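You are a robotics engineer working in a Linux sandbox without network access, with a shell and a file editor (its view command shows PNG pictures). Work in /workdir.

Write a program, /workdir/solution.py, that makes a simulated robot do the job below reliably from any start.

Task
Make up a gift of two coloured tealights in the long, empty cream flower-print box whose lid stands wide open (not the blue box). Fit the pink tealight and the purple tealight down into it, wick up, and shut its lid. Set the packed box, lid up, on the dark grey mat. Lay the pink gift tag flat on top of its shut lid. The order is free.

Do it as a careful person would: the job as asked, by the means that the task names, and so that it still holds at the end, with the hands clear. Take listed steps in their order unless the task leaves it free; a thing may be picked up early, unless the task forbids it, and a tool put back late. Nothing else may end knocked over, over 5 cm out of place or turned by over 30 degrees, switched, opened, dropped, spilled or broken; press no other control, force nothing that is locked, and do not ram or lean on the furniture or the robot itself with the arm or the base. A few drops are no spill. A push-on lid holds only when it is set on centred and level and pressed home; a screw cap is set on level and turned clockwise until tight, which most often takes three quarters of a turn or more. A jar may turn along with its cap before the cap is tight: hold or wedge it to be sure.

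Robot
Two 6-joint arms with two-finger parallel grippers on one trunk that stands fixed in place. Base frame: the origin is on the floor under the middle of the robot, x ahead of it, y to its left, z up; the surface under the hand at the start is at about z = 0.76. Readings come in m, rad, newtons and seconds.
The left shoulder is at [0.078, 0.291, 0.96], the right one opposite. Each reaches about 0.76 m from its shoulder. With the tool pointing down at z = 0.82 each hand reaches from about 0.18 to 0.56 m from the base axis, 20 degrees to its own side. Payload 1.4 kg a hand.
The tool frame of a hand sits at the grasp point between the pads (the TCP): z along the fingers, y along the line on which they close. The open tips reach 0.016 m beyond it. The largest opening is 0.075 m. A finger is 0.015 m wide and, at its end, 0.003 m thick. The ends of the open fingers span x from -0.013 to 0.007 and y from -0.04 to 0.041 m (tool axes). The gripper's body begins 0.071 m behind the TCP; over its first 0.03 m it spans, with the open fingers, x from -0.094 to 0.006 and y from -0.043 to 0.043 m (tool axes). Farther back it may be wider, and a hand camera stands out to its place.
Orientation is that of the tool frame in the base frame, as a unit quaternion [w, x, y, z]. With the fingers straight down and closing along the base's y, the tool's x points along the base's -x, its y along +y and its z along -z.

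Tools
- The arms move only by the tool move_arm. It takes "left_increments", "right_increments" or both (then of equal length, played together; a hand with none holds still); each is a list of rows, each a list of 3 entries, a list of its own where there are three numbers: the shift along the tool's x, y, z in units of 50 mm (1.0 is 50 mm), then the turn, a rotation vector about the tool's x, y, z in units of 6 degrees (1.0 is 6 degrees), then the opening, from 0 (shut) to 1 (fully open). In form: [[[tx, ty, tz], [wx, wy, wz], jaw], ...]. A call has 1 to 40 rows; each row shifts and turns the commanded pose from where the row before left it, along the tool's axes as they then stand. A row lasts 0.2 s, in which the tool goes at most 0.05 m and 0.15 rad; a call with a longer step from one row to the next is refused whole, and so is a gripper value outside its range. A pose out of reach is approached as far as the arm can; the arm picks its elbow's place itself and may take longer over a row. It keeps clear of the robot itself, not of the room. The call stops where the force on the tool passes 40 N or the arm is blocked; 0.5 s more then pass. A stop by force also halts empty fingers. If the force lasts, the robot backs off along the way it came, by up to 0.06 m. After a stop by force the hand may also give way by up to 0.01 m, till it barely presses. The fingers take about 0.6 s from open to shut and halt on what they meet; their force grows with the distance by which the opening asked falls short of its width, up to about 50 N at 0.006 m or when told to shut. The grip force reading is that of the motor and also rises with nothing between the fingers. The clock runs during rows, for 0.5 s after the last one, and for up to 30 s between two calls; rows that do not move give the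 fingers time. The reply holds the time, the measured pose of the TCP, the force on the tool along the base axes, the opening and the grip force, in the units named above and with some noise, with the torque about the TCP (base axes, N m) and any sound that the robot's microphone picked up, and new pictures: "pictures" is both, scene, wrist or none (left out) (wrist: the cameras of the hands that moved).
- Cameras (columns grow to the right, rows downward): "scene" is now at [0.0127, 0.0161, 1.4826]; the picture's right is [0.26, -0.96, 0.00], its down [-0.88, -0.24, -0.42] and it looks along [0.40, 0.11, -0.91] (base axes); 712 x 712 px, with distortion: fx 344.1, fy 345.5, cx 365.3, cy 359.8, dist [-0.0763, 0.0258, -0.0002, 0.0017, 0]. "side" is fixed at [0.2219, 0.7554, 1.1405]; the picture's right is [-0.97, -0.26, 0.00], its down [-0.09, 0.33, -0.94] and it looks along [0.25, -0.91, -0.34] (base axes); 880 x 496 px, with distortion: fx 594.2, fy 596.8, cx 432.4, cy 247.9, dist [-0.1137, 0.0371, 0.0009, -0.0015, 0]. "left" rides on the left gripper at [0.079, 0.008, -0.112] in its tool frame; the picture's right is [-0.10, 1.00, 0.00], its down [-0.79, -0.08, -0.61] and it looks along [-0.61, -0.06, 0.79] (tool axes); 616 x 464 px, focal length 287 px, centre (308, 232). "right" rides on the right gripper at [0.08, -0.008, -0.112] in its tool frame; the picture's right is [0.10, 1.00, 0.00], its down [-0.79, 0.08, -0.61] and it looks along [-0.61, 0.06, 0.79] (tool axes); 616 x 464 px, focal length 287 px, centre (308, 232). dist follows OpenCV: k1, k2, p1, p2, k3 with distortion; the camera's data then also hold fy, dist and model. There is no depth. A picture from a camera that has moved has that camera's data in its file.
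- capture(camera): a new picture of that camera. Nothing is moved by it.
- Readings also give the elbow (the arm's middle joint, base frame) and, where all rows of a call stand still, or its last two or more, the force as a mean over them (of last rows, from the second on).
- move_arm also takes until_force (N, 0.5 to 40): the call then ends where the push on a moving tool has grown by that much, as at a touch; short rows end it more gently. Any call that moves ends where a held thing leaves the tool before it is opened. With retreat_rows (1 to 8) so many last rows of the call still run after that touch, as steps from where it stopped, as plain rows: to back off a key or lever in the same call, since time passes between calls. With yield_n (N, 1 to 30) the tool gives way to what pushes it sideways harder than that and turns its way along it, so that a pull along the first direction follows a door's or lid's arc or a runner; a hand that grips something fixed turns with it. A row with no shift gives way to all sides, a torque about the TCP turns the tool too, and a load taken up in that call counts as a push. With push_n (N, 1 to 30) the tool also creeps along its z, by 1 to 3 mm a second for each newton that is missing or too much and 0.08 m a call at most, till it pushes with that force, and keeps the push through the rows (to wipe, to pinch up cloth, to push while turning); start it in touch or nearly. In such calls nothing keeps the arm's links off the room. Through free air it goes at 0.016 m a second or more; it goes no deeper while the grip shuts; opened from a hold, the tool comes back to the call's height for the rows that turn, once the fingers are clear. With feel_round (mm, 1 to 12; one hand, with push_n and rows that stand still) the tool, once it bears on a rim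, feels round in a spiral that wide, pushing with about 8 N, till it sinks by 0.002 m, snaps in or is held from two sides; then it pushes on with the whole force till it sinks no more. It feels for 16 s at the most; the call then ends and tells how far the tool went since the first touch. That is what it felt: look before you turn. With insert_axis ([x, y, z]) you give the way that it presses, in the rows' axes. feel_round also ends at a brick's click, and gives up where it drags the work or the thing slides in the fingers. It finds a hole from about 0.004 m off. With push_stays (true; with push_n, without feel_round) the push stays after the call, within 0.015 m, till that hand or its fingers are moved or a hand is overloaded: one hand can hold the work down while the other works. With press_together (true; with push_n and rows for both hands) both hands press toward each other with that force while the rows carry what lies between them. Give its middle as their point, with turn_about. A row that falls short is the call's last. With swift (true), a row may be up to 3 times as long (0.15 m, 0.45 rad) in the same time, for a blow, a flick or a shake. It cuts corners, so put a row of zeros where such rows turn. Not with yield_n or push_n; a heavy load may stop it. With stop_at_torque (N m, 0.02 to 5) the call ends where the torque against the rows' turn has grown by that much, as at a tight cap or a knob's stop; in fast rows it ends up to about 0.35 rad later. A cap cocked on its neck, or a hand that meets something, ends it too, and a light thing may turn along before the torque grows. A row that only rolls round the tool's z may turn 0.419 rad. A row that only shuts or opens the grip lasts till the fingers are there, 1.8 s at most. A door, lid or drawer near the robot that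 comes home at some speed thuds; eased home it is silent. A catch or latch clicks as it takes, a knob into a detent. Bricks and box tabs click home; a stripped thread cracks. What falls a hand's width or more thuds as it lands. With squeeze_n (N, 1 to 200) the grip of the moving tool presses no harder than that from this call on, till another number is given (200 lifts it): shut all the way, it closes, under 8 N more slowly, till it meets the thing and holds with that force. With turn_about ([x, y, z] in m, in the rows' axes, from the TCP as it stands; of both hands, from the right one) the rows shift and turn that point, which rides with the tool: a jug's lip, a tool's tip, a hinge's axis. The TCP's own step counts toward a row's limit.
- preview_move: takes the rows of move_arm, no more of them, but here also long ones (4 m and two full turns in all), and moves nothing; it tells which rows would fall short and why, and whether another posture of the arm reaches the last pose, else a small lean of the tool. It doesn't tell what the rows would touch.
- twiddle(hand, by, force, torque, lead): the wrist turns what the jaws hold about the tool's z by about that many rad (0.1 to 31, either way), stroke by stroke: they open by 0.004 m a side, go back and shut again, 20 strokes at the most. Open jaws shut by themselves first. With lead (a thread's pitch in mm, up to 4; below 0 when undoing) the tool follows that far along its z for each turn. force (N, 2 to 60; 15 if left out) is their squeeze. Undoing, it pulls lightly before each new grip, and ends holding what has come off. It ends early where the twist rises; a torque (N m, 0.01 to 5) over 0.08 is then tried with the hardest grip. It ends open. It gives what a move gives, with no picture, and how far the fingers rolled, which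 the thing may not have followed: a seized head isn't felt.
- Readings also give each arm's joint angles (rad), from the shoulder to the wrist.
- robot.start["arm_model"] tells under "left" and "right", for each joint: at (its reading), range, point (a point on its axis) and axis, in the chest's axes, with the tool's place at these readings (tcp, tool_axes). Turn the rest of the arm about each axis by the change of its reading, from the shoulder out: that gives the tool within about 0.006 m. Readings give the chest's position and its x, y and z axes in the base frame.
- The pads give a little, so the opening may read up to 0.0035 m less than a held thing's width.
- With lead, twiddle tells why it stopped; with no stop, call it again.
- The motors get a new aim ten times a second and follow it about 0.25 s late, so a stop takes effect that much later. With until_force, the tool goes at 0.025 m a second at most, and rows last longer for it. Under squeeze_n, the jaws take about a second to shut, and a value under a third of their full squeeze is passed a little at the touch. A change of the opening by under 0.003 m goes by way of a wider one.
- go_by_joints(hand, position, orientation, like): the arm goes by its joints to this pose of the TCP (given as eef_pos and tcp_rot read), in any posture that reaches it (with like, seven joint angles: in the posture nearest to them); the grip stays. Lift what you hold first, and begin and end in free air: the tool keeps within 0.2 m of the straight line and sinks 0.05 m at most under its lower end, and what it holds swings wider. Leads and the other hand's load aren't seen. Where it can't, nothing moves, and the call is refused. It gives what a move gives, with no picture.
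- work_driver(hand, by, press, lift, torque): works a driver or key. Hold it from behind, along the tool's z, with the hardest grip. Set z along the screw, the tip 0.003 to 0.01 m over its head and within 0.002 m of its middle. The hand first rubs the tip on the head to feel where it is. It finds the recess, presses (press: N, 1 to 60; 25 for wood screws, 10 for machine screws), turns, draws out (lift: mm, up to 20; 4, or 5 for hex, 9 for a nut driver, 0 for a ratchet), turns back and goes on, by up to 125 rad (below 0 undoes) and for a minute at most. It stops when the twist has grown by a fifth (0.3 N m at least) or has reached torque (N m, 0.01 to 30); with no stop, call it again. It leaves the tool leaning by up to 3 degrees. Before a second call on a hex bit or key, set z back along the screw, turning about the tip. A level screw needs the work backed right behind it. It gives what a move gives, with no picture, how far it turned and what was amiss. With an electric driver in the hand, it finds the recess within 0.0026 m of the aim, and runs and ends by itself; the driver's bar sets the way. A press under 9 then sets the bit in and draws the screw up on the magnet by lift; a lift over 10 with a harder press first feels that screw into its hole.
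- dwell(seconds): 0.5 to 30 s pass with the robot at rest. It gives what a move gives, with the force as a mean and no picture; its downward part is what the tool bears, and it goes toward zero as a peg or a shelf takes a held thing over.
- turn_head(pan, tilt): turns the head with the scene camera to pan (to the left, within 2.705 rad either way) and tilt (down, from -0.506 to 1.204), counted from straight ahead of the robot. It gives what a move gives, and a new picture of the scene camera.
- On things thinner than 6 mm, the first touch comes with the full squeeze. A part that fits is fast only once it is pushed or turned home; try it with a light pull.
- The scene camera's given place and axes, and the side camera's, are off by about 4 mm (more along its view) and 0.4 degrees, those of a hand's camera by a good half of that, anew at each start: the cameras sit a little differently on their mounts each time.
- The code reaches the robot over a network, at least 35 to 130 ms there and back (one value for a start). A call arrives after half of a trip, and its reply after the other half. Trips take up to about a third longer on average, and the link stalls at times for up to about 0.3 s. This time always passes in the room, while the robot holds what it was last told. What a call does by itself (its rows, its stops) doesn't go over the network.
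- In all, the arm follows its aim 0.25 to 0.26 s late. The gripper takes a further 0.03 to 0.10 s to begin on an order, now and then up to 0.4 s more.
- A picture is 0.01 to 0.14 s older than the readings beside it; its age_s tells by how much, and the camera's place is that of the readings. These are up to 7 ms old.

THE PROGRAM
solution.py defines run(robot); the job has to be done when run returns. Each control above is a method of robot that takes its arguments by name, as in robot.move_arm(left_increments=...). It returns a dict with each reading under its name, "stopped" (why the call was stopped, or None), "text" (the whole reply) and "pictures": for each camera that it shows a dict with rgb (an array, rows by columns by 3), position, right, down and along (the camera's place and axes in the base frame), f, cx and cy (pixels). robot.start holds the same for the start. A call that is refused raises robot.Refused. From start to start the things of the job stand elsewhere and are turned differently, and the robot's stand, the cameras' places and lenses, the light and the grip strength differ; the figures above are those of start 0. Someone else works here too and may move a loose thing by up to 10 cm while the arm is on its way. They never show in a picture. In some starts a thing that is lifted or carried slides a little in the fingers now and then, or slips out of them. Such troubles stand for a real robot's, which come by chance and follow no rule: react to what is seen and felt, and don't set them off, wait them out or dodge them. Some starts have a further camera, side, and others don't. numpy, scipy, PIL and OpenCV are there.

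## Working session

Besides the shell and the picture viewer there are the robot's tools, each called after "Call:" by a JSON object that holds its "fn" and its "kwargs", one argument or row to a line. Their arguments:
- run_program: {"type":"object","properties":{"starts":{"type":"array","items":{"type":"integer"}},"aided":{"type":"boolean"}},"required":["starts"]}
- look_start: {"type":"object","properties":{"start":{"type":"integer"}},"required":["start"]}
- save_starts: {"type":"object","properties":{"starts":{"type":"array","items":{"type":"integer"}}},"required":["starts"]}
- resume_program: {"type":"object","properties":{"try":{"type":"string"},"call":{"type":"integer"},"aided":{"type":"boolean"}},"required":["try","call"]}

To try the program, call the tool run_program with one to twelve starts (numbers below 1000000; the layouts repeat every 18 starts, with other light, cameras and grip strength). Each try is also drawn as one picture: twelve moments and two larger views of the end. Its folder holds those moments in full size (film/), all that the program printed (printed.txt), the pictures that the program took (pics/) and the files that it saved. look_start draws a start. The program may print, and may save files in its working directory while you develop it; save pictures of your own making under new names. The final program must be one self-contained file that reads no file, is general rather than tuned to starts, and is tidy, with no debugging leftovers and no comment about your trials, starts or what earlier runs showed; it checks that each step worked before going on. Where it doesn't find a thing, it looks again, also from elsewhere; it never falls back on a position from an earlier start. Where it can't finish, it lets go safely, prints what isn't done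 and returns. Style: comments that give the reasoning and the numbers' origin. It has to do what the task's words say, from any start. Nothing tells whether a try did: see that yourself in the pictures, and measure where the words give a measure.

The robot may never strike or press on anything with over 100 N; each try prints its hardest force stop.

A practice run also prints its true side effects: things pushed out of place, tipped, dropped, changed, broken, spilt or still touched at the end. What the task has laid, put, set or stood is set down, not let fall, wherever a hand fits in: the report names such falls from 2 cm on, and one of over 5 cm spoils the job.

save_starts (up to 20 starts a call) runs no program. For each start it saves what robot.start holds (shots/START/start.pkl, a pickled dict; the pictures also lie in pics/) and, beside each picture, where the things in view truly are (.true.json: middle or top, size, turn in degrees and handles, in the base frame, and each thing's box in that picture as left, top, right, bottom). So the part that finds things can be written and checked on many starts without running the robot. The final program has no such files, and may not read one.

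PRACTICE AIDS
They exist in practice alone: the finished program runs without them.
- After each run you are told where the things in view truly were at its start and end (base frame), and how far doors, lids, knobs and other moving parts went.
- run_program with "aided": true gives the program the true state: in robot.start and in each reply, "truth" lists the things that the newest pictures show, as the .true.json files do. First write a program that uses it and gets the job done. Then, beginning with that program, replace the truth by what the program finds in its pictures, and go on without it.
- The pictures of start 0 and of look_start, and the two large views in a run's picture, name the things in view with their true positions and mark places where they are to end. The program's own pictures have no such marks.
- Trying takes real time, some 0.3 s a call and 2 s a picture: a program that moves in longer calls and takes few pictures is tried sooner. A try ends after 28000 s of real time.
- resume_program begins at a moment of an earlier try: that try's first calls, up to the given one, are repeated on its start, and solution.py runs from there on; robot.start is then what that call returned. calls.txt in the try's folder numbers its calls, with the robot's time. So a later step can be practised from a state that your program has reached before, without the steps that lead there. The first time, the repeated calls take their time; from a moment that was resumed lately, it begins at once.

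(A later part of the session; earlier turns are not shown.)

```bash
cd /workdir && sed -n 420,600p src/d_job.py
```

```text
        """Its middle is well inside the mat, whose half width is 0.05 m, and it stands level."""
        box = self.in_frame("mat", "box")
        return math.hypot(*box[:2, 3]) < 0.03 and tilt_of(box) < 4 * DEG

    def tag_is_laid(self):
        """Its middle is over the inner half of the lid, at the lid's height, and it lies flat."""
        tag = self.in_frame("box", "tag")
        return (abs(tag[0, 3]) < 0.04 and abs(tag[1, 3]) < 0.01 and abs(tag[2, 3] - HINGE[2]) < 0.006
                and tilt_of(tag) < 6 * DEG)

    def set_box(self):
        """On the mat; but where that is too near the chest for the work, the open box goes to the desk."""
        lights = [name for name in LIGHTS if name not in self.packed]
        goals = box_goals(self.world, mat_goals(self.world.thing("mat")), lights + ["tag"])
        if not goals and self.lid_open():
            goals = box_goals(self.world, desk_goals("box", self.bare_places("box")), lights)
        if not goals and distance(self.world.thing("tag"), self.world.thing("mat")) < 0.12:
            self.set_aside("tag")       # it lies in the box's way
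        elif not goals:
            raise Setback("there is no place for the box where the hands can work")
        elif self.carry("box", goals):
            self.bench = self.world.thing("box")

    def inspect(self, *names):
        """Note which of these tealights sit flat on the box's floor.

        Seen aslant over the front wall, one that rides high shows out of line with the walls.
        """
        box, options = self.world.thing("box"), []
        for side in SIDES:
            for q, tool in viewpoints(self.world, side, box[:3, 3], 0.075):
                eye = apply(inverse(box) @ tool, HAND_BALLS[0, :3])
                cost = np.linalg.norm(eye - (0, 0.1, 0.14)) + 0.02 * np.linalg.norm(q - self.arms[side].q)
                options.append((cost, side, tool))
        _, side, tool = min(options, key=lambda option: option[0])
        self.use(side)
        self.arms[side].jaw = 1.0
        self.travel(side, tool)
        for name in names:
            self.world.forget(name)
            self.packed.pop(name, None)
        view = self.look(side, "box")
        box = self.world.thing("box")
        for name in names:
            score, place = search(view, self.world.camera(view), name, box[:2, 3], 0.09, box[2, 3] + WALL, 0)[0]
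            self.world.put(name, place, (0.005, 0.003, 0.004, 0.1, 0.1, 0, 0))
            if score < 0.4 or not self.refit(view, name):
                self.world.forget(name)
                continue
            light = self.in_frame("box", name)
            # Lying on a wall, it would be 19 mm higher on that side.
            if abs(light[0, 3]) < 0.066 and abs(light[1, 3]) < 0.005 and light[2, 3] < 0.005 and tilt_of(light) < 10 * DEG:
                self.packed[name] = light
                self.world.forget(name)

    def pack(self, name):
        if np.all(np.abs(self.in_frame("box", name)[:2, 3]) < np.array(BOX[:2]) / 2):
            self.inspect(name)      # it has slipped into the box, perhaps well
            if name not in self.world.anchor:
                return
        landings = [LANDING, -LANDING]
        for other in self.packed.values():      # a tealight and a finger's room from the other one
            landings = [x for x in (other[0, 3] + 2 * LANDING, other[0, 3] - 2 * LANDING) if abs(x) < 0.05]
            landings = landings or [-math.copysign(0.05, other[0, 3])]
        if self.carry(name, light_goals(landings, (0, 0.002, 0.004))):
            self.inspect(name, *self.packed)

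    def shut_lid(self):
        """One fingertip swings the lid over and presses it home; the other passes before the box."""
        _, side, tool = best_lid_hand(self.world)
        if side is None:
            raise Setback("no hand reaches the lid")
        arm = self.arms[side]

        def at(shift):
            return self.world.thing("box") @ shifted(tool, shift)

        self.use(side)
        arm.jaw = 1.0
        self.travel(side, at(LID_PATH[0]))
        self.look(side, "box")
        self.settle(side, at(LID_PATH[0]))
        self.line(side, at(LID_PATH[1]), step=0.008)
        arm.heard = ""
        self.line(side, *map(at, LID_PATH[2:]), step=0.004, pressing=True)
        if "click" not in arm.heard:
            self.line(side, at(LID_PATH[-1] - Z * 0.004), step=0.002, pressing=True)
        self.line(side, at(LID_PATH[-1] + Z * 0.06), step=0.01)
        # A lid that has not caught may stand anywhere; the angle that fits the picture best tells.
        angles = [0] if "click" in arm.heard else range(0, 136, 15)
        self.loosen("box", 0.004)
        self.world = best_of(self.lid_fits(self.hand_view(side), angles)).world
        self.loosen("box", 0.002)

    def draw_tag_out(self):
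        """The fingertips press on it by 2 mm, some 3 N. It follows them for two thirds of the way."""
        side, tool, shift = best_draw(self.world)
        tool = inverse(self.world.thing("tag")) @ tool

        def at(offset):
            return shifted(self.world.thing("tag") @ tool, offset)

        self.use(side)
        self.arms[side].jaw = DRAW_OPENING / FULL_OPENING
        self.travel(side, at(shift + Z * LOOK_HEIGHT))
        self.look(side, "tag")
        self.line(side, at(Z * 0.012), step=0.01)
        self.line(side, at(-Z * 0.002), at(1.5 * shift - Z * 0.002), step=0.005, pressing=True)
        self.line(side, at(1.5 * shift + Z * 0.03), step=0.01)
        self.suppose("tag", shift)

    def lay_tag(self):
        """A tag that was moved or has slipped out may lie where no grip fits, or lean on the box.

        Leaning by over 15 degrees across its width, it slips under the lower fingertip.
        """
        tag, free = self.world.thing("tag"), takes_for(self.world, "tag")
        if tag[2, 3] > TABLE + MAT[2] - 0.002 and (not free or abs(tag[2, 1]) > math.sin(15 * DEG)):
            self.set_aside("box")
            self.suppose("tag")
        elif not free:
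            self.draw_tag_out()
        elif side := self.carry("tag", tag_goals()):
            self.look(side, "tag")

    def to_do(self):
        """What is still to be done, in order: (words, step)."""
        missing = [name for name in THINGS
                   if name in self.missing or not (name in self.world.anchor or name in self.packed)]
        if missing:
            return [("finding the " + ", ".join(missing), self.survey)]
        at_hand = self.bench is not None and distance(self.bench, self.world.thing("box")) < 0.02
        steps = [("bringing the open box within reach", self.set_box, at_hand or not self.lid_open())]
        steps += [(f"packing the {name} tealight", lambda name=name: self.pack(name), name in self.packed)
                  for name in LIGHTS]
        steps += [("shutting the lid", self.shut_lid, not self.lid_open()),
                  ("setting the box on the mat", self.set_box, self.box_is_set()),
                  ("laying the tag on the lid", self.lay_tag, self.tag_is_laid())]
        return [(words, step) for words, step, done in steps if not done]


def run(robot):
    job = Job(robot)
    setbacks = 0
    for _ in range(40):
        try:
            job.free_hands()
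            if setbacks == 3:       # three in a row are no chance, so the belief is at fault
                job.doubt()
            job.survey()
            if not job.calibrated:
                for side in SIDES:
                    job.calibrate(side)
                job.calibrated = True
                job.survey()
            steps = job.to_do()
            if not steps:
                print("The gift is made up.")
                return
            steps[0][1]()
            setbacks = 0
        except (Setback, robot.Refused) as setback:
            print("Looking afresh:", setback)
            setbacks += 1
            if setbacks == 6:
                break
    for step in (job.free_hands, lambda: job.park("left"), lambda: job.park("right")):
        try:
            step()
        except (Setback, robot.Refused) as setback:
            print("While letting go:", setback)
    print("Not done:", "; ".join(words for words, _ in job.to_do()))
```

```bash
cd /workdir && cat src/c_motion.py
```

```text
# ---------------------------------------------------------------------------------------------
# Moving one arm
# ---------------------------------------------------------------------------------------------

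class Setback(Exception):
    """A step did not go as planned. The hands are freed and the desk is looked at afresh."""


class Arm:
    """Drives an arm along joint readings, ahead of its friction."""

    # By how much each joint trails its command, measured by moving it to and fro.
    FRICTION = np.array([0.003, 0.012, 0.009, 0.006, 0.005, 0.005])

    def __init__(self, robot, side):
        self.robot, self.side = robot, side
        self.read(robot.start)
        self.command = self.q
        self.jaw = 1.0
        self.heard = ""
        self.lost = False

    def read(self, reply):
        self.q = backward(self.side, read_pose(reply, self.side))[0]
        self.opening = reply[self.side + "_grip_width"]

    def send(self, rows, aim=None, **options):
        """Friction and sag leave the tool up to 0.01 m from its aim; farther off, it is held up."""
        reply = self.robot.move_arm(**{self.side + "_increments": rows}, **options)
        self.read(reply)
        self.heard += str(reply.get("heard", ""))
        miss = np.eye(4) if aim is None else inverse(aim) @ forward(self.side, self.q)
        if reply["stopped"] or np.linalg.norm(miss[:3, 3]) > 0.022 or np.linalg.norm(turn_of(miss)) > 6 * DEG:
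            self.command = self.q
            self.lost = "left the tool" in str(reply["stopped"])
            if not reply["stopped"]:
                # Going to where it stands resets the command, as a stop does. It is refused
                # only at the arm's limits, where the robot has done that itself.
                with contextlib.suppress(self.robot.Refused):
                    self.robot.go_by_joints(hand=self.side, position=reply[self.side + "_eef_pos"],
                                            orientation=reply[self.side + "_tcp_rot"],
                                            like=reply[self.side + "_joint angles"])
            raise Setback(f"the {self.side} arm stopped: {reply['stopped'] or 'it fell short'}")
        return reply

    def grip(self, opening, **options):
        """Five still rows give the jaws the second that they take under a squeeze."""
        self.jaw = float(min(opening / FULL_OPENING, 1))
        self.send([[[0, 0, 0], [0, 0, 0], self.jaw]] * 5, **options)

    def follow(self, path, pressing=False):
        """Each joint's command leads it by three quarters of its friction, which never overshoots."""
        limit = 1.2 * self.FRICTION
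        lead, stuck = np.clip(self.command - self.q, -limit, limit), self.q
        rows, last = [], forward(self.side, self.command)
        for q in path:
            way = np.sign(q - stuck) * (np.abs(q - stuck) > 0.0025)
            lead = np.where(way, way * np.maximum(0.75 * self.FRICTION, way * lead), lead)
            stuck = np.where(way, q, stuck)
            for tool in between(last, forward(self.side, q + lead), 0.048):
                step, last = inverse(last) @ tool, tool
                rows.append([(step[:3, 3] / 0.05).tolist(), (turn_of(step) / (6 * DEG)).tolist(), self.jaw])
                if len(rows) == 40:
                    self.send(rows, last)
                    rows = []
        if rows:
            self.send(rows, last)
        self.command = path[-1] + lead
        if not pressing:    # in free air, half of what is missing is taken for sag and not for friction
            self.command = self.q + np.clip((self.command - self.q + lead) / 2, -limit, limit)


# ---------------------------------------------------------------------------------------------
# Choosing a hand, a grip and a place
# ---------------------------------------------------------------------------------------------

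# tool: the tool's pose in the thing's frame. The jaws come at opening, hold width and let go
# to release. press is how far the tips are driven on into the desk.
Grip = namedtuple("Grip", "tool opening width release squeeze press cost")
# place: the thing's pose in its parent's frame (None: the base). approach: the shift from there
# to where the hand first stops and looks.
Goal = namedtuple("Goal", "parent place approach cost")

LOOK_HEIGHT = 0.06      # over a grasp, the whole thing shows between and before the fingers
NEAR_HEIGHT = 0.022     # over a grasp or a goal, nothing touches yet
LANDING = 0.034         # tealights at this distance from the box's middle leave room for the fingers
INSERT_TILT = 28 * DEG
DRAW_OPENING = 0.02     # two fingertips so far apart keep a drawn tag from turning


def grips_for(name, lid):
    """A lean gives reach; the costs prefer the leans at which the hand is farthest from trouble."""
    if name in LIGHTS:      # at half its height, so that the tips stay off the box's floor
        return [Grip(hand_pose((0.004 * math.tan(lean * DEG), 0, 0.007), 0, lean * DEG),
                     0.054, 2 * LIGHT_RADIUS, 0.0465, 12, 0, ((lean - 15) / 30) ** 2)
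                for lean in range(0, 41, 5)]
    if name == "tag":       # 1 mm thick: the tips must sweep the desk, nearly flat on it
        return [Grip(hand_pose((x, 0, 0.0054 * math.sin(lean * DEG)), 0, lean * DEG), 0.066, TAG[1], 0.062,
                     10, 0.004, (lean / 10) ** 2 + (x / 0.025) ** 2)
                for x in (-0.018, 0, 0.018) for lean in (0, 5, 10)]
    if not lid:
        return [Grip(hand_pose((x, 0, 0.007), yaw, lean * DEG), 0.062, BOX[1], 0.056, 10, 0, (x / 0.06) ** 2)
                for x in (-0.06, 0, 0.06) for yaw in (0, math.pi) for lean in (0, 15, 30)]
    # The open box is pinched by an end wall, farther from the lid the more the hand leans.
    return [Grip(hand_pose((end * (BOX[0] - WALL) / 2, lean * 0.00016, 0.007), 90 * DEG, lean * DEG),
                 0.021, WALL, 0.018, 20, 0, ((lean - 15) / 25) ** 2)
            for end in (1, -1) for lean in range(5, 36, 5)]


def turns_for(name):
    """The turns about its own upright that leave a thing the same."""
    step = 15 if name in LIGHTS else 180 if name == "tag" else 360
    return [pose(turn=Z * angle * DEG) for angle in range(0, 360, step)]


def light_goals(landings, rises):
    """A tealight has 1 mm of play a side, less than the arm's error.

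    Tilted along the box, its round low edge enters first and centres it between the walls.
    It is let go 3 mm over the floor, or a little higher where the lower finger needs that, and
    settles some 18 mm beyond that edge. Turned by +90 degrees, the hand has its camera behind
    the lid, which then hides the opening.
    """
    return [Goal("box", pose((x - high * 0.018, 0.001, 0.004 + rise), -Y * high * INSERT_TILT)
                 @ pose(X * high * LIGHT_RADIUS, Z * turn * DEG), Z * 0.033,
                 200 * rise + 2 * (turn > 0))
            for x in landings for high in (1, -1) for turn in (90, -90) for rise in rises]


def tag_goals():
    """Best along the lid, with the fingers passing down on both sides of the box; else across it."""
    return [Goal("box", pose((x, 0, HINGE[2]), Z * turn * DEG), Z * 0.035, (x / 0.02) ** 2 + (turn % 180 > 0))
            for x in (-0.015, 0, 0.015) for turn in (0, 90, 180, 270)]


def place_of(world, goal):
    """A goal's place in the base frame, and the shift to its approach."""
    parent = np.eye(4) if goal.parent is None else world.thing(goal.parent)
    return parent @ goal.place, parent[:3, :3] @ goal.approach


def strain(world, side, *tools):
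    """How near these poses come to the arm's limits; infinite where one is too near for corrections."""
    worst = 0
    for tool in tools:
        q, spare = world.readings(side, tool)
        room = min((q - JOINT_LOW).min(), (JOINT_HIGH - q).min())
        gap = body_gap(side, q) if spare > 0.006 and room > 0.06 else 0
        if gap < 0.012:
            return math.inf
        worst = max(worst, 0.008 / spare + 0.06 / room + 0.008 / gap)
    return worst


def best_way(world, side, name, ways, opening):
    """Of the ways (tool, shift to its approach, cost, label) the least cost and its label.

    The fingers had better keep well off whatever else is there. A plan must leave them 1.5 mm,
    of which the real hold may use up 1 mm.
    """
    least_gap = 0.0005 if world.holder[name] else 0.0015
    ranked = [(cost + strain(world, side, tool, shifted(tool, approach)), k)
              for k, (tool, approach, cost, _) in enumerate(ways)]
    best = math.inf, None
    for cost, k in sorted(ranked):
        if cost >= best[0]:
            break
        gap = world.gap(apply(ways[k][0], hand_points(opening)), skip=name)
        if gap > least_gap and cost + 0.003 / gap < best[0]:
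            best = cost + 0.003 / gap, ways[k][3]
    return best


def best_take(world, side, name, grip):
    """The cost, and the tool's pose in the thing's frame. Tips that sweep may touch what it lies on."""
    place = world.thing(name)
    place = shifted(place, Z * grip.press * (1 + 2 * tilt_of(place)))
    return best_way(world, side, name, [(place @ turn @ grip.tool, Z * LOOK_HEIGHT, grip.cost, turn @ grip.tool)
                                        for turn in turns_for(name)], grip.opening)


def best_put(world, side, name, grip, goals):
    """The cost, and the goal. Tips that sweep the desk may also touch what the thing is put on."""
    places = [place_of(world, goal) for goal in goals]
    return best_way(world, side, name, [(shifted(place @ grip.tool, Z * grip.press), approach, goal.cost, goal)
                                        for goal, (place, approach) in zip(goals, places)], grip.release)


def takes_for(world, name):
    """Every (cost, side, grip, tool in the thing's frame) by which a thing can be taken."""
    options = [(side, grip, best_take(world, side, name, grip))
               for side in SIDES for grip in grips_for(name, world.lid)]
    return [(cost, side, grip, tool) for side, grip, (cost, tool) in options if cost < math.inf]


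def best_carry(world, name, takes, goals):
    """The least cost of taking a thing and putting it at one of the goals, and that take."""
    best = math.inf, None
    for take in sorted(takes, key=lambda take: take[0]):
        if take[0] < best[0]:
            cost = take[0] + best_put(world, take[1], name, take[2], goals)[0]
            if cost < best[0]:
                best = cost, take
    return best


# Where one fingertip of the wide open hand goes to shut the lid: forward and up from the hinge. It
# comes down behind the lid's stop, follows the lid round at 26 mm and presses 4 mm into its top.
LID_PATH = np.array([(0, -40, 60), (0, -40, 14), (0, -29, 14), (0, -14, 23), (0, 0, 26), (0, 13, 23),
                     (0, 22, 15), (0, 26, 8), (0, 27, 3), (0, 27, -3)]) * 0.001


def best_lid_hand(world):
    """The cost, the side, and the tool's pose in the box's frame with that fingertip at the hinge."""
    box, best = world.thing("box"), (math.inf, None, None)
    for side, x, yaw, lean in itertools.product(SIDES, (0, -0.03, 0.03), (0, math.pi), (5, 15, 25)):
        tool = hand_pose(HINGE + (x, FULL_OPENING / 2, 0.0054 * math.sin(lean * DEG)), yaw, lean * DEG)
        cost = (strain(world, side, *(box @ shifted(tool, LID_PATH[k]) for k in (0, 1, -1)))
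                + (x / 0.05) ** 2 + (lean / 40) ** 2)
        if cost < best[0]:
            best = cost, side, tool
    return best


def best_draw(world):
    """The side, the tool on the tag's middle, and the least shift along the desk after which a grip fits."""
    tag, points = world.thing("tag"), thing_points("tag", 0)
    tools = [hand_pose(tag[:3, 3] + Z * 0.0054 * math.sin(lean * DEG), yaw * DEG, -lean * DEG)
             for yaw in range(-90, 91, 30) for lean in (0, 10, 20)]
    for length, heading in itertools.product((0.03, 0.05, 0.07), (0, 30, -30, 60, -60, 90, -90, 135, -135)):
        shift, future = apply(pose(turn=Z * heading * DEG), X * length), world.fork()
        future.put("tag", shifted(tag, shift), [0] * 7)
        if world.gap(apply(future.thing("tag"), points), skip="tag") > 0.012 and takes_for(future, "tag"):
            ways = [(tool, shift + Z * LOOK_HEIGHT, 0, tool) for tool in tools]
            _, tool, side = min(((*best_way(world, side, "tag", ways, DRAW_OPENING), side) for side in SIDES),
                                key=lambda option: option[0])
            if tool is not None:
                return side, tool, shift
    raise Setback("no hand reaches the tag")


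def desk_goals(name, places):
    return [Goal(None, place @ turn, Z * 0.03, 0) for place in places for turn in turns_for(name)]


def mat_goals(mat):
    """Every heading on the mat's middle, or up to 18 mm farther from the chest if that is near."""
    offsets = (0, 0.009, 0.018) if mat[0, 3] < CHEST_PLATE[0] + 0.11 else (0,)
    return [Goal("mat", inverse(mat) @ pose(mat[:3, 3] + (offset, 0, MAT[2]), Z * heading),
                 (offset, 0, 0.03) @ mat[:3, :3], 50 * offset)
            for offset in offsets for heading in np.arange(0, 360, 15) * DEG]


def box_goals(world, goals, loose):
    """Those of the box's goals where the work that remains can be done, with its cost added.

    A loose thing that no one hand can both take and put needs a stop on the way, which counts
    as much as a very awkward pose.
    """
    free_takes = {name: takes_for(world, name) for name in loose}
    points, result = thing_points("box", world.lid and LID_STOP), []
    for goal in goals:
        future, place = world.fork(), place_of(world, goal)[0]
        future.forget("mat")
        if min(future.gap(apply(place, points), skip="box"), plate_gap(apply(place, points))) < 0.008:
            continue
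        future = world.fork()
        future.put("box", place, [0] * 7)
        cost = goal.cost + (best_lid_hand(future)[0] if world.lid else 0)
        for name in loose:
            if cost < math.inf:
                future.put("box", place, [0] * 7, lid=0 if name == "tag" else world.lid)
                places = tag_goals() if name == "tag" else light_goals((LANDING, -LANDING), [0])
                crowded = distance(world.thing(name), place) < 0.17     # the box may be in the way
                takes = takes_for(future, name) if crowded else free_takes[name]
                direct = best_carry(future, name, takes, places)[0]
                anyhow = [(4, side, grip, None) for side in SIDES for grip in grips_for(name, 0)[::2]]
                cost += direct if direct < math.inf else best_carry(future, name, anyhow, places)[0]
        if cost < math.inf:
            result.append(goal._replace(cost=cost))
    return result


def viewpoints(world, side, point, height):
    """(joint readings, tool) from which the hand's camera has a point before the fingers."""
    found = []
    for yaw, lean, away in itertools.product(range(-150, 181, 30), (-10, 5, 20, 35), (0.09, 0.13, 0.2)):
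        # That ray lies 25 degrees over the camera's axis, clear of the fingers.
        tool = hand_pose(point, yaw * DEG, lean * DEG) @ pose((0.22 * away - 0.052, 0, TIP - away))
        x, _, z = apply(tool, hand_points(FULL_OPENING)).min(axis=0)
        if x > CHEST_PLATE[0] and z > TABLE + height and strain(world, side, tool) < 1:
            found.append((world.readings(side, tool)[0], tool))
    return found
```

```bash
cd /workdir && cat src/a_geometry.py
```

```text
"""Make up the gift: box on the mat, two tealights in it, lid shut, tag on top.

The order is free, so the open box goes to the mat first. There the hands can stand nearly
upright for the fine work, and the packed box need not be carried.

The arms' readings are some degrees off. One Kalman filter therefore estimates the arms' errors
together with the places of the things, from the things' edges in every picture. Each step looks
first, acts, and is judged by a new picture; what has slipped or was moved is sought again.

Lengths are in metres and angles in radians. A pose is a 4 x 4 matrix.
"""
import contextlib
import copy
import itertools
import math
from collections import namedtuple

import cv2
import numpy as np

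DEG = math.pi / 180
X, Y, Z = np.eye(3)

# Heights and sizes of the things, measured on the desk.
TABLE = 0.760
PAD = 0.005                         # the grid pad's thickness
MAT = (0.125, 0.100, 0.009)
TAG = (0.090, 0.050, 0.001)
BOX = (0.162, 0.040, 0.019)
WALL = 0.001
LID_WIDTH, FLAP = 0.0395, 0.0085    # the tuck flap hangs square from the lid's free edge
HINGE = np.array([0, -0.0195, 0.020])   # box axes: x along it, y to its front, z up from its foot
LID_OPEN, LID_STOP = 122 * DEG, 135 * DEG
SHUT_BOX = (0.162, 0.040, 0.0205)
LIGHT_RADIUS, LIGHT_HEIGHT = 0.018, 0.015
WAX_RADIUS = 0.0175
LIGHTS = ("pink", "purple")
THINGS = ("mat", "box", "tag") + LIGHTS

# The arms, from robot.start["arm_model"], in the form that has a closed inverse.
SIDES = {"left": 1, "right": -1}
SHOULDER_OUT, UPPER_ARM, WRIST_LINK = 0.020, 0.264, 0.074
FOREARM, FOREARM_BEND = math.hypot(0.060, 0.245), math.atan2(0.060, 0.245)
WRIST_TO_TCP = np.array([0.044, 0, 0.1663])
JOINT_LOW = np.array([-2.5, -1.536, 0.035, -1.536, -1.535, -2.059])
JOINT_HIGH = np.array([2.5, 2.059, 3.054, 1.536, 1.535, 2.059])
TIP = 0.016                         # the fingertips reach this far beyond the TCP
FULL_OPENING = 0.075
# Round one fingertip, in the tool's axes with y counted from the finger's inner face.
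FINGER_CORNERS = ((0.0034, 0.0069, 0.002), (0.0054, 0.0027, TIP), (0.0054, 0, TIP), (-0.0054, 0, TIP),
                  (-0.0107, 0, 0.0105), (-0.0225, 0, -0.004))
CHEST_PLATE = (0.163, 0.42, 0.86)   # its front, half width and top, from the pictures; it hangs low over the desk
# The robot keeps its hand off a chest plate and off the shoulders' posts. These balls (x, y, z in
# the tool's frame, radius) for camera, body and fingers match preview_move to within 0.017 m.
CHEST_FRONT, CHEST_HEIGHT, CHEST_HALF_THICKNESS, POST_RADIUS = 0.138, 0.832, 0.011, 0.031
HAND_BALLS = np.array([(0.09, 0, -0.12, 0.036), (-0.046, 0.017, -0.078, 0.083), (-0.046, -0.017, -0.078, 0.083),
                       (-0.007, 0.033, -0.012, 0.046), (-0.007, -0.033, -0.012, 0.046)])


# ---------------------------------------------------------------------------------------------
# Geometry and kinematics
# ---------------------------------------------------------------------------------------------

def pose(shift=(0, 0, 0), turn=(0, 0, 0)):
    """The pose with this position and this rotation vector."""
    result = np.eye(4)
    result[:3, :3] = cv2.Rodrigues(np.array(turn, float))[0]
    result[:3, 3] = shift
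    return result


def inverse(frame):
    result = np.eye(4)
    result[:3, :3] = frame[:3, :3].T
    result[:3, 3] = -frame[:3, 3] @ frame[:3, :3]
    return result


def apply(frame, points):
    return np.asarray(points, float) @ frame[:3, :3].T + frame[:3, 3]


def shifted(frame, shift):
    """The same axes, moved by a shift in the base frame."""
    result = frame.copy()
    result[:3, 3] += shift
    return result


def turn_of(frame):
    return cv2.Rodrigues(np.ascontiguousarray(frame[:3, :3]))[0].ravel()


def yaw_of(frame):
    return math.atan2(frame[1, 0], frame[0, 0])


def tilt_of(frame):
    return math.acos(min(1.0, max(-1.0, frame[2, 2])))


def wrap(angle, period=2 * math.pi):
    return (angle + period / 2) % period - period / 2


def distance(a, b):
    """Between two poses, seen from above."""
    return math.hypot(*(a[:2, 3] - b[:2, 3]))


def between(start, end, step):
    """Poses on the straight way to end, at most step apart and turning by at most 3 steps each."""
    shift, turn = end[:3, 3] - start[:3, 3], turn_of(inverse(start) @ end)
    count = math.ceil(max(np.linalg.norm(shift) / step, np.linalg.norm(turn) / (3 * step), 1))
    return [shifted(start @ pose(turn=turn * t), shift * t) for t in np.arange(1, count + 1) / count]


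def hand_pose(tip, yaw, lean):
    """The tool with its fingertips' middle at tip.

    At yaw 0 the jaws close along y and the camera is on the side of -x. With a positive lean
    the fingers point away from the camera's side.
    """
    return pose(tip, Z * yaw) @ pose(turn=Y * (math.pi - lean)) @ pose(-Z * TIP)


def shoulder(side):
    return np.array([0.06, 0.3 * SIDES[side], 0.96])


def forward(side, q):
    """The tool's pose at the joint angles swing, shoulder, elbow, pitch, side tilt and roll."""
    slopes = np.array([q[1], q[1] + q[2] - FOREARM_BEND, q[1] + q[2] + q[3]])
    links = np.array([UPPER_ARM, FOREARM, WRIST_LINK])
    wrist = pose((SHOULDER_OUT + links @ np.sin(slopes), 0, links @ np.cos(slopes)), Y * slopes[2])
    hand = pose(turn=X * q[4]) @ pose(turn=Z * q[5]) @ pose(WRIST_TO_TCP)
    return pose(shoulder(side), Z * q[0]) @ wrist @ hand


def backward(side, tool):
    """The joint angles for a tool pose, and how much farther the arm could stretch."""
    wrist = apply(tool, -WRIST_TO_TCP) - shoulder(side)
    swing = math.atan2(wrist[1], wrist[0])
    axes = pose(turn=-Z * swing) @ tool
    slope = math.atan2(axes[0, 2], axes[2, 2]) % (2 * math.pi)
    out = math.hypot(wrist[0], wrist[1]) - SHOULDER_OUT - WRIST_LINK * math.sin(slope)
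    up = wrist[2] - WRIST_LINK * math.cos(slope)
    span = math.hypot(out, up)
    cosine = (span ** 2 - UPPER_ARM ** 2 - FOREARM ** 2) / (2 * UPPER_ARM * FOREARM)
    bend = math.acos(min(1.0, max(-1.0, cosine)))
    lift = math.atan2(out, up) - math.atan2(FOREARM * math.sin(bend),
                                            UPPER_ARM + FOREARM * math.cos(bend))
    elbow = bend + FOREARM_BEND
    q = np.array([swing, lift, elbow, slope - lift - elbow,
                  math.asin(min(1.0, max(-1.0, -axes[1, 2]))), math.atan2(axes[1, 0], axes[1, 1])])
    return q, UPPER_ARM + FOREARM - span


def body_gap(side, q):
    """How far the hand keeps from the robot's own chest and shoulder."""
    centres = apply(forward(side, q), HAND_BALLS[:, :3])
    plate = np.hypot(np.maximum(centres[:, 0] - CHEST_FRONT, 0),
                     np.maximum(np.abs(centres[:, 2] - CHEST_HEIGHT) - CHEST_HALF_THICKNESS, 0))
    post = np.hypot(*(centres - shoulder(side))[:, :2].T) - POST_RADIUS
    return (np.minimum(plate, post) - HAND_BALLS[:, 3]).min()


def plate_gap(points):
    """How far these points keep from the chest plate, which the robot minds only for its own parts."""
    x, y, z = np.transpose(points)
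    return np.linalg.norm(np.maximum(np.column_stack([x, np.abs(y), z]) - CHEST_PLATE, 0), axis=1).min()


def hand_points(opening):
    """Points on the fingers' edges and under the camera, in the tool's frame.

    A finger is a wedge: its back flares by 0.85 and its thickness by 0.3 of the depth from its tip.
    """
    fingers = [(x, sign * (opening / 2 + y), TIP - depth)
               for depth in np.arange(0, 0.07, 0.004) for sign in (1, -1)
               for x in (0.0054, -0.0054 - 0.85 * depth) for y in (0, 0.0027 + 0.3 * depth)]
    camera = [(x, y, z) for x, z in ((0.06, -0.095), (0.08, -0.11), (0.105, -0.13)) for y in (-0.03, 0, 0.03)]
    return np.array(fingers + camera)


def read_pose(reply, side):
    w, *axis = reply[side + "_tcp_rot"]
    size = np.linalg.norm(axis)
    return pose(reply[side + "_eef_pos"], np.array(axis) * 2 * math.atan2(size, w) / max(size, 1e-9))
```

```bash
cd /workdir && ls runs/045_start5 runs/045_start5/film runs/045_start5/pics | head -80; cat dev/mont.py; cat dev/tail.py
```

```text
runs/045_start5:
calls.txt
film
film.png
out.txt
pics
printed.txt
solution.py
worlds.pkl

runs/045_start5/film:
00_0s.png
01_12s.png
02_41s.png
03_63s.png
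04_91s.png
05_106s.png
06_121s.png
07_136s.png
08_152s.png
09_182s.png
10_198s.png
11_213s.png

runs/045_start5/pics:
000_left.json
000_left.png
000_right.json
000_right.png
000_scene.json
000_scene.png
000_side.json
000_side.png
005_scene.json
005_scene.png
008_left.json
008_left.png
012_left.json
012_left.png
015_left.json
015_left.png
022_right.json
022_right.png
026_right.json
026_right.png
029_right.json
029_right.png
032_scene.json
032_scene.png
035_right.json
035_right.png
042_scene.json
042_scene.png
045_right.json
045_right.png
052_scene.json
052_scene.png
055_left.json
055_left.png
058_scene.json
058_scene.png
060_left.json
060_left.png
063_scene.json
063_scene.png
065_left.json
065_left.png
068_scene.json
068_scene.png
070_left.json
070_left.png
073_scene.json
073_scene.png
075_left.json
075_left.png
078_scene.json
078_scene.png
import cv2,sys,numpy as np
out,cols,scale=sys.argv[1],int(sys.argv[2]),float(sys.argv[3])
ims=[]
for f in sys.argv[4:]:
    i=cv2.imread(f);i=cv2.resize(i,None,fx=scale,fy=scale,interpolation=cv2.INTER_AREA if scale<1 else cv2.INTER_CUBIC)
    cv2.putText(i,f.split('/')[-1][:-4],(3,12),0,0.45,(0,255,255),1);ims.append(i)
H=max(i.shape[0] for i in ims);W=max(i.shape[1] for i in ims)
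R=(len(ims)+cols-1)//cols
M=np.zeros((H*R,W*cols,3),np.uint8)
for k,i in enumerate(ims): M[k//cols*H:k//cols*H+i.shape[0],k%cols*W:k%cols*W+i.shape[1]]=i
cv2.imwrite(out,M)


# ===== DEV LOGGING (not part of the final program)
import pickle, time, traceback, builtins
np.set_printoptions(precision=1, suppress=True, linewidth=220)
_OUT = open('out.txt', 'w'); _LOG = []; _ST = {'t': 0, 'n': 0, 'truth': None, 'job': None}
def _say(*a): _OUT.write(' '.join(map(str, a)) + '\n'); _OUT.flush()
def print(*a): builtins.print(*a); _say('PRINT', *a)
class _Robot:
    def __init__(s, r): s.r = r; s.start = r.start; s.Refused = r.Refused
    def __getattr__(s, k):
        def f(**kw):
            o = getattr(s.r, k)(**kw); _ST['n'] += 1; _ST['t'] = o.get('t', _ST['t']); _ST['o'] = o
            if o.get('pictures'): _ST['truth'] = o.get('truth')
            if o.get('heard') or o.get('stopped'): _say('   !!', _ST['n'], o.get('heard'), o.get('stopped'))
            for l in o.get('text', '').split('\n'):
                if not l.startswith(('left_', 'right_', 'chest', 't:', 'head', 'left joints', 'right joints', 'picture')) and l.strip(): _say('   TEXT', _ST['n'], l[:250])
            return o
        return f
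def _wrap(cls, name, before=None, after=None):
    f = getattr(cls, name)
    def g(s, *a, **k):
        b = before(s, *a, **k) if before else None
        r = f(s, *a, **k)
        if after: after(s, r, b, *a, **k)
        return r
    setattr(cls, name, g)
for _n in ('survey', 'calibrate', 'set_box', 'pack', 'inspect', 'shut_lid', 'lay_tag', 'release', 'plan_stop'):
    _wrap(Job, _n, lambda s, *a, _n=_n, **k: _say(f"== {_n} {[x for x in a if isinstance(x,str)]} call {_ST['n']} t={_ST['t']:.0f}"))
_wrap(Job, 'take', lambda s, side, name, grip, tool: _say(f"== take {side} {name} lean {math.degrees(math.acos(-grip.tool[2,2])):.0f} at {grip.tool[:3,3]*1000} call {_ST['n']}"))
_wrap(Job, 'put', lambda s, side, name, goals: _say(f"== put {side} {name} call {_ST['n']}"))
def _line(s, r, b, side, *tools, **k):
    T = s.tool(side); G = tools[-1]
    _say(f"   {_ST['n']} line {side[0]} to {G[:3,3]*1000} err {(T[:3,3]-G[:3,3])*1000} rot {turn_of(T@inverse(G))/DEG} f {_ST['o'][side+'_ft_force']} w {s.arms[side].opening}")
_wrap(Job, 'line', None, _line)
_wrap(Arm, 'grip', lambda s, *a, **k: forward(s.side, s.q), lambda s, r, b, *a, **k: _say(f"   {_ST['n']} grip {a} -> {s.opening} moved {(forward(s.side, s.q) - b)[:3,3]*1000} f {_ST['o'][s.side+'_ft_force']}"))
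def _truth(name, near):
    n = {'mat': 'piercing mat', 'box': 'flowered gift box', 'tag': 'chipboard tag'}.get(name, 'tealight')
    c = [t for t in _ST['truth'] or [] if t['name'] == n and 'centre' in t]
    if not c: return ''
    t = min(c, key=lambda t: np.linalg.norm(np.array(t['centre'][:2]) - near[:2, 3]))
    return f"truth-est {(np.r_[t['centre'][:2], t['foot_top_z'][0]] - near[:3,3])*1000} tilt {t.get('tilt')}"
_best_fit = best_fit
def best_fit(s, view, name):
    r = _best_fit(s, view, name)
    r.seen >= 10 and _say(f"      fit {_ST['n']} {view.camera} {name} {r.support:.2f}/{r.seen} s{r.surprise:.0f}" + ('' if name == 'fingers' else
      f" d {(r.world.thing(name)[:3,3]-s.thing(name)[:3,3])*1000} at {r.world.thing(name)[:3,3]*1000} tilt {tilt_of(r.world.thing(name))/DEG:.1f}" + (f" yaw {yaw_of(r.world.thing(name))/DEG:.1f}" if name not in LIGHTS else '') + (f" lid {r.world.lid/DEG:.0f}" if name == 'box' else '') + ' ' + _truth(name, r.world.thing(name))) + ('' if is_good(r) else ' BAD'))
    return r
_search = search
def search(view, cam, kind, *a, **k):
    r = _search(view, cam, kind, *a, **k); _say(f"      search {kind}", *[f"{s:.2f}@{p[0,3]:.3f},{p[1,3]:.3f}" for s, p in r]); return r
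def _keep(s, r, b, *a, **k): _LOG.append((_ST['n'], r.camera, r.q, r.opening, s.world.fork().__dict__, dict(s.packed), _ST['truth']))
_wrap(Job, 'hand_view', None, _keep)
_wrap(Job, 'inspect', None, lambda s, r, b, *a: _say('   packed', {k: (v[:3, 3] * 1000, round(tilt_of(v) / DEG, 1)) for k, v in s.packed.items()}))
_run = run
def run(robot):
    t0 = time.process_time()
    try: _run(_Robot(robot))
    except Exception: _say(traceback.format_exc()); raise
    finally: _say(f"END t={_ST['t']:.0f} cpu={time.process_time()-t0:.0f}"); pickle.dump(_LOG, open('worlds.pkl', 'wb'))
```

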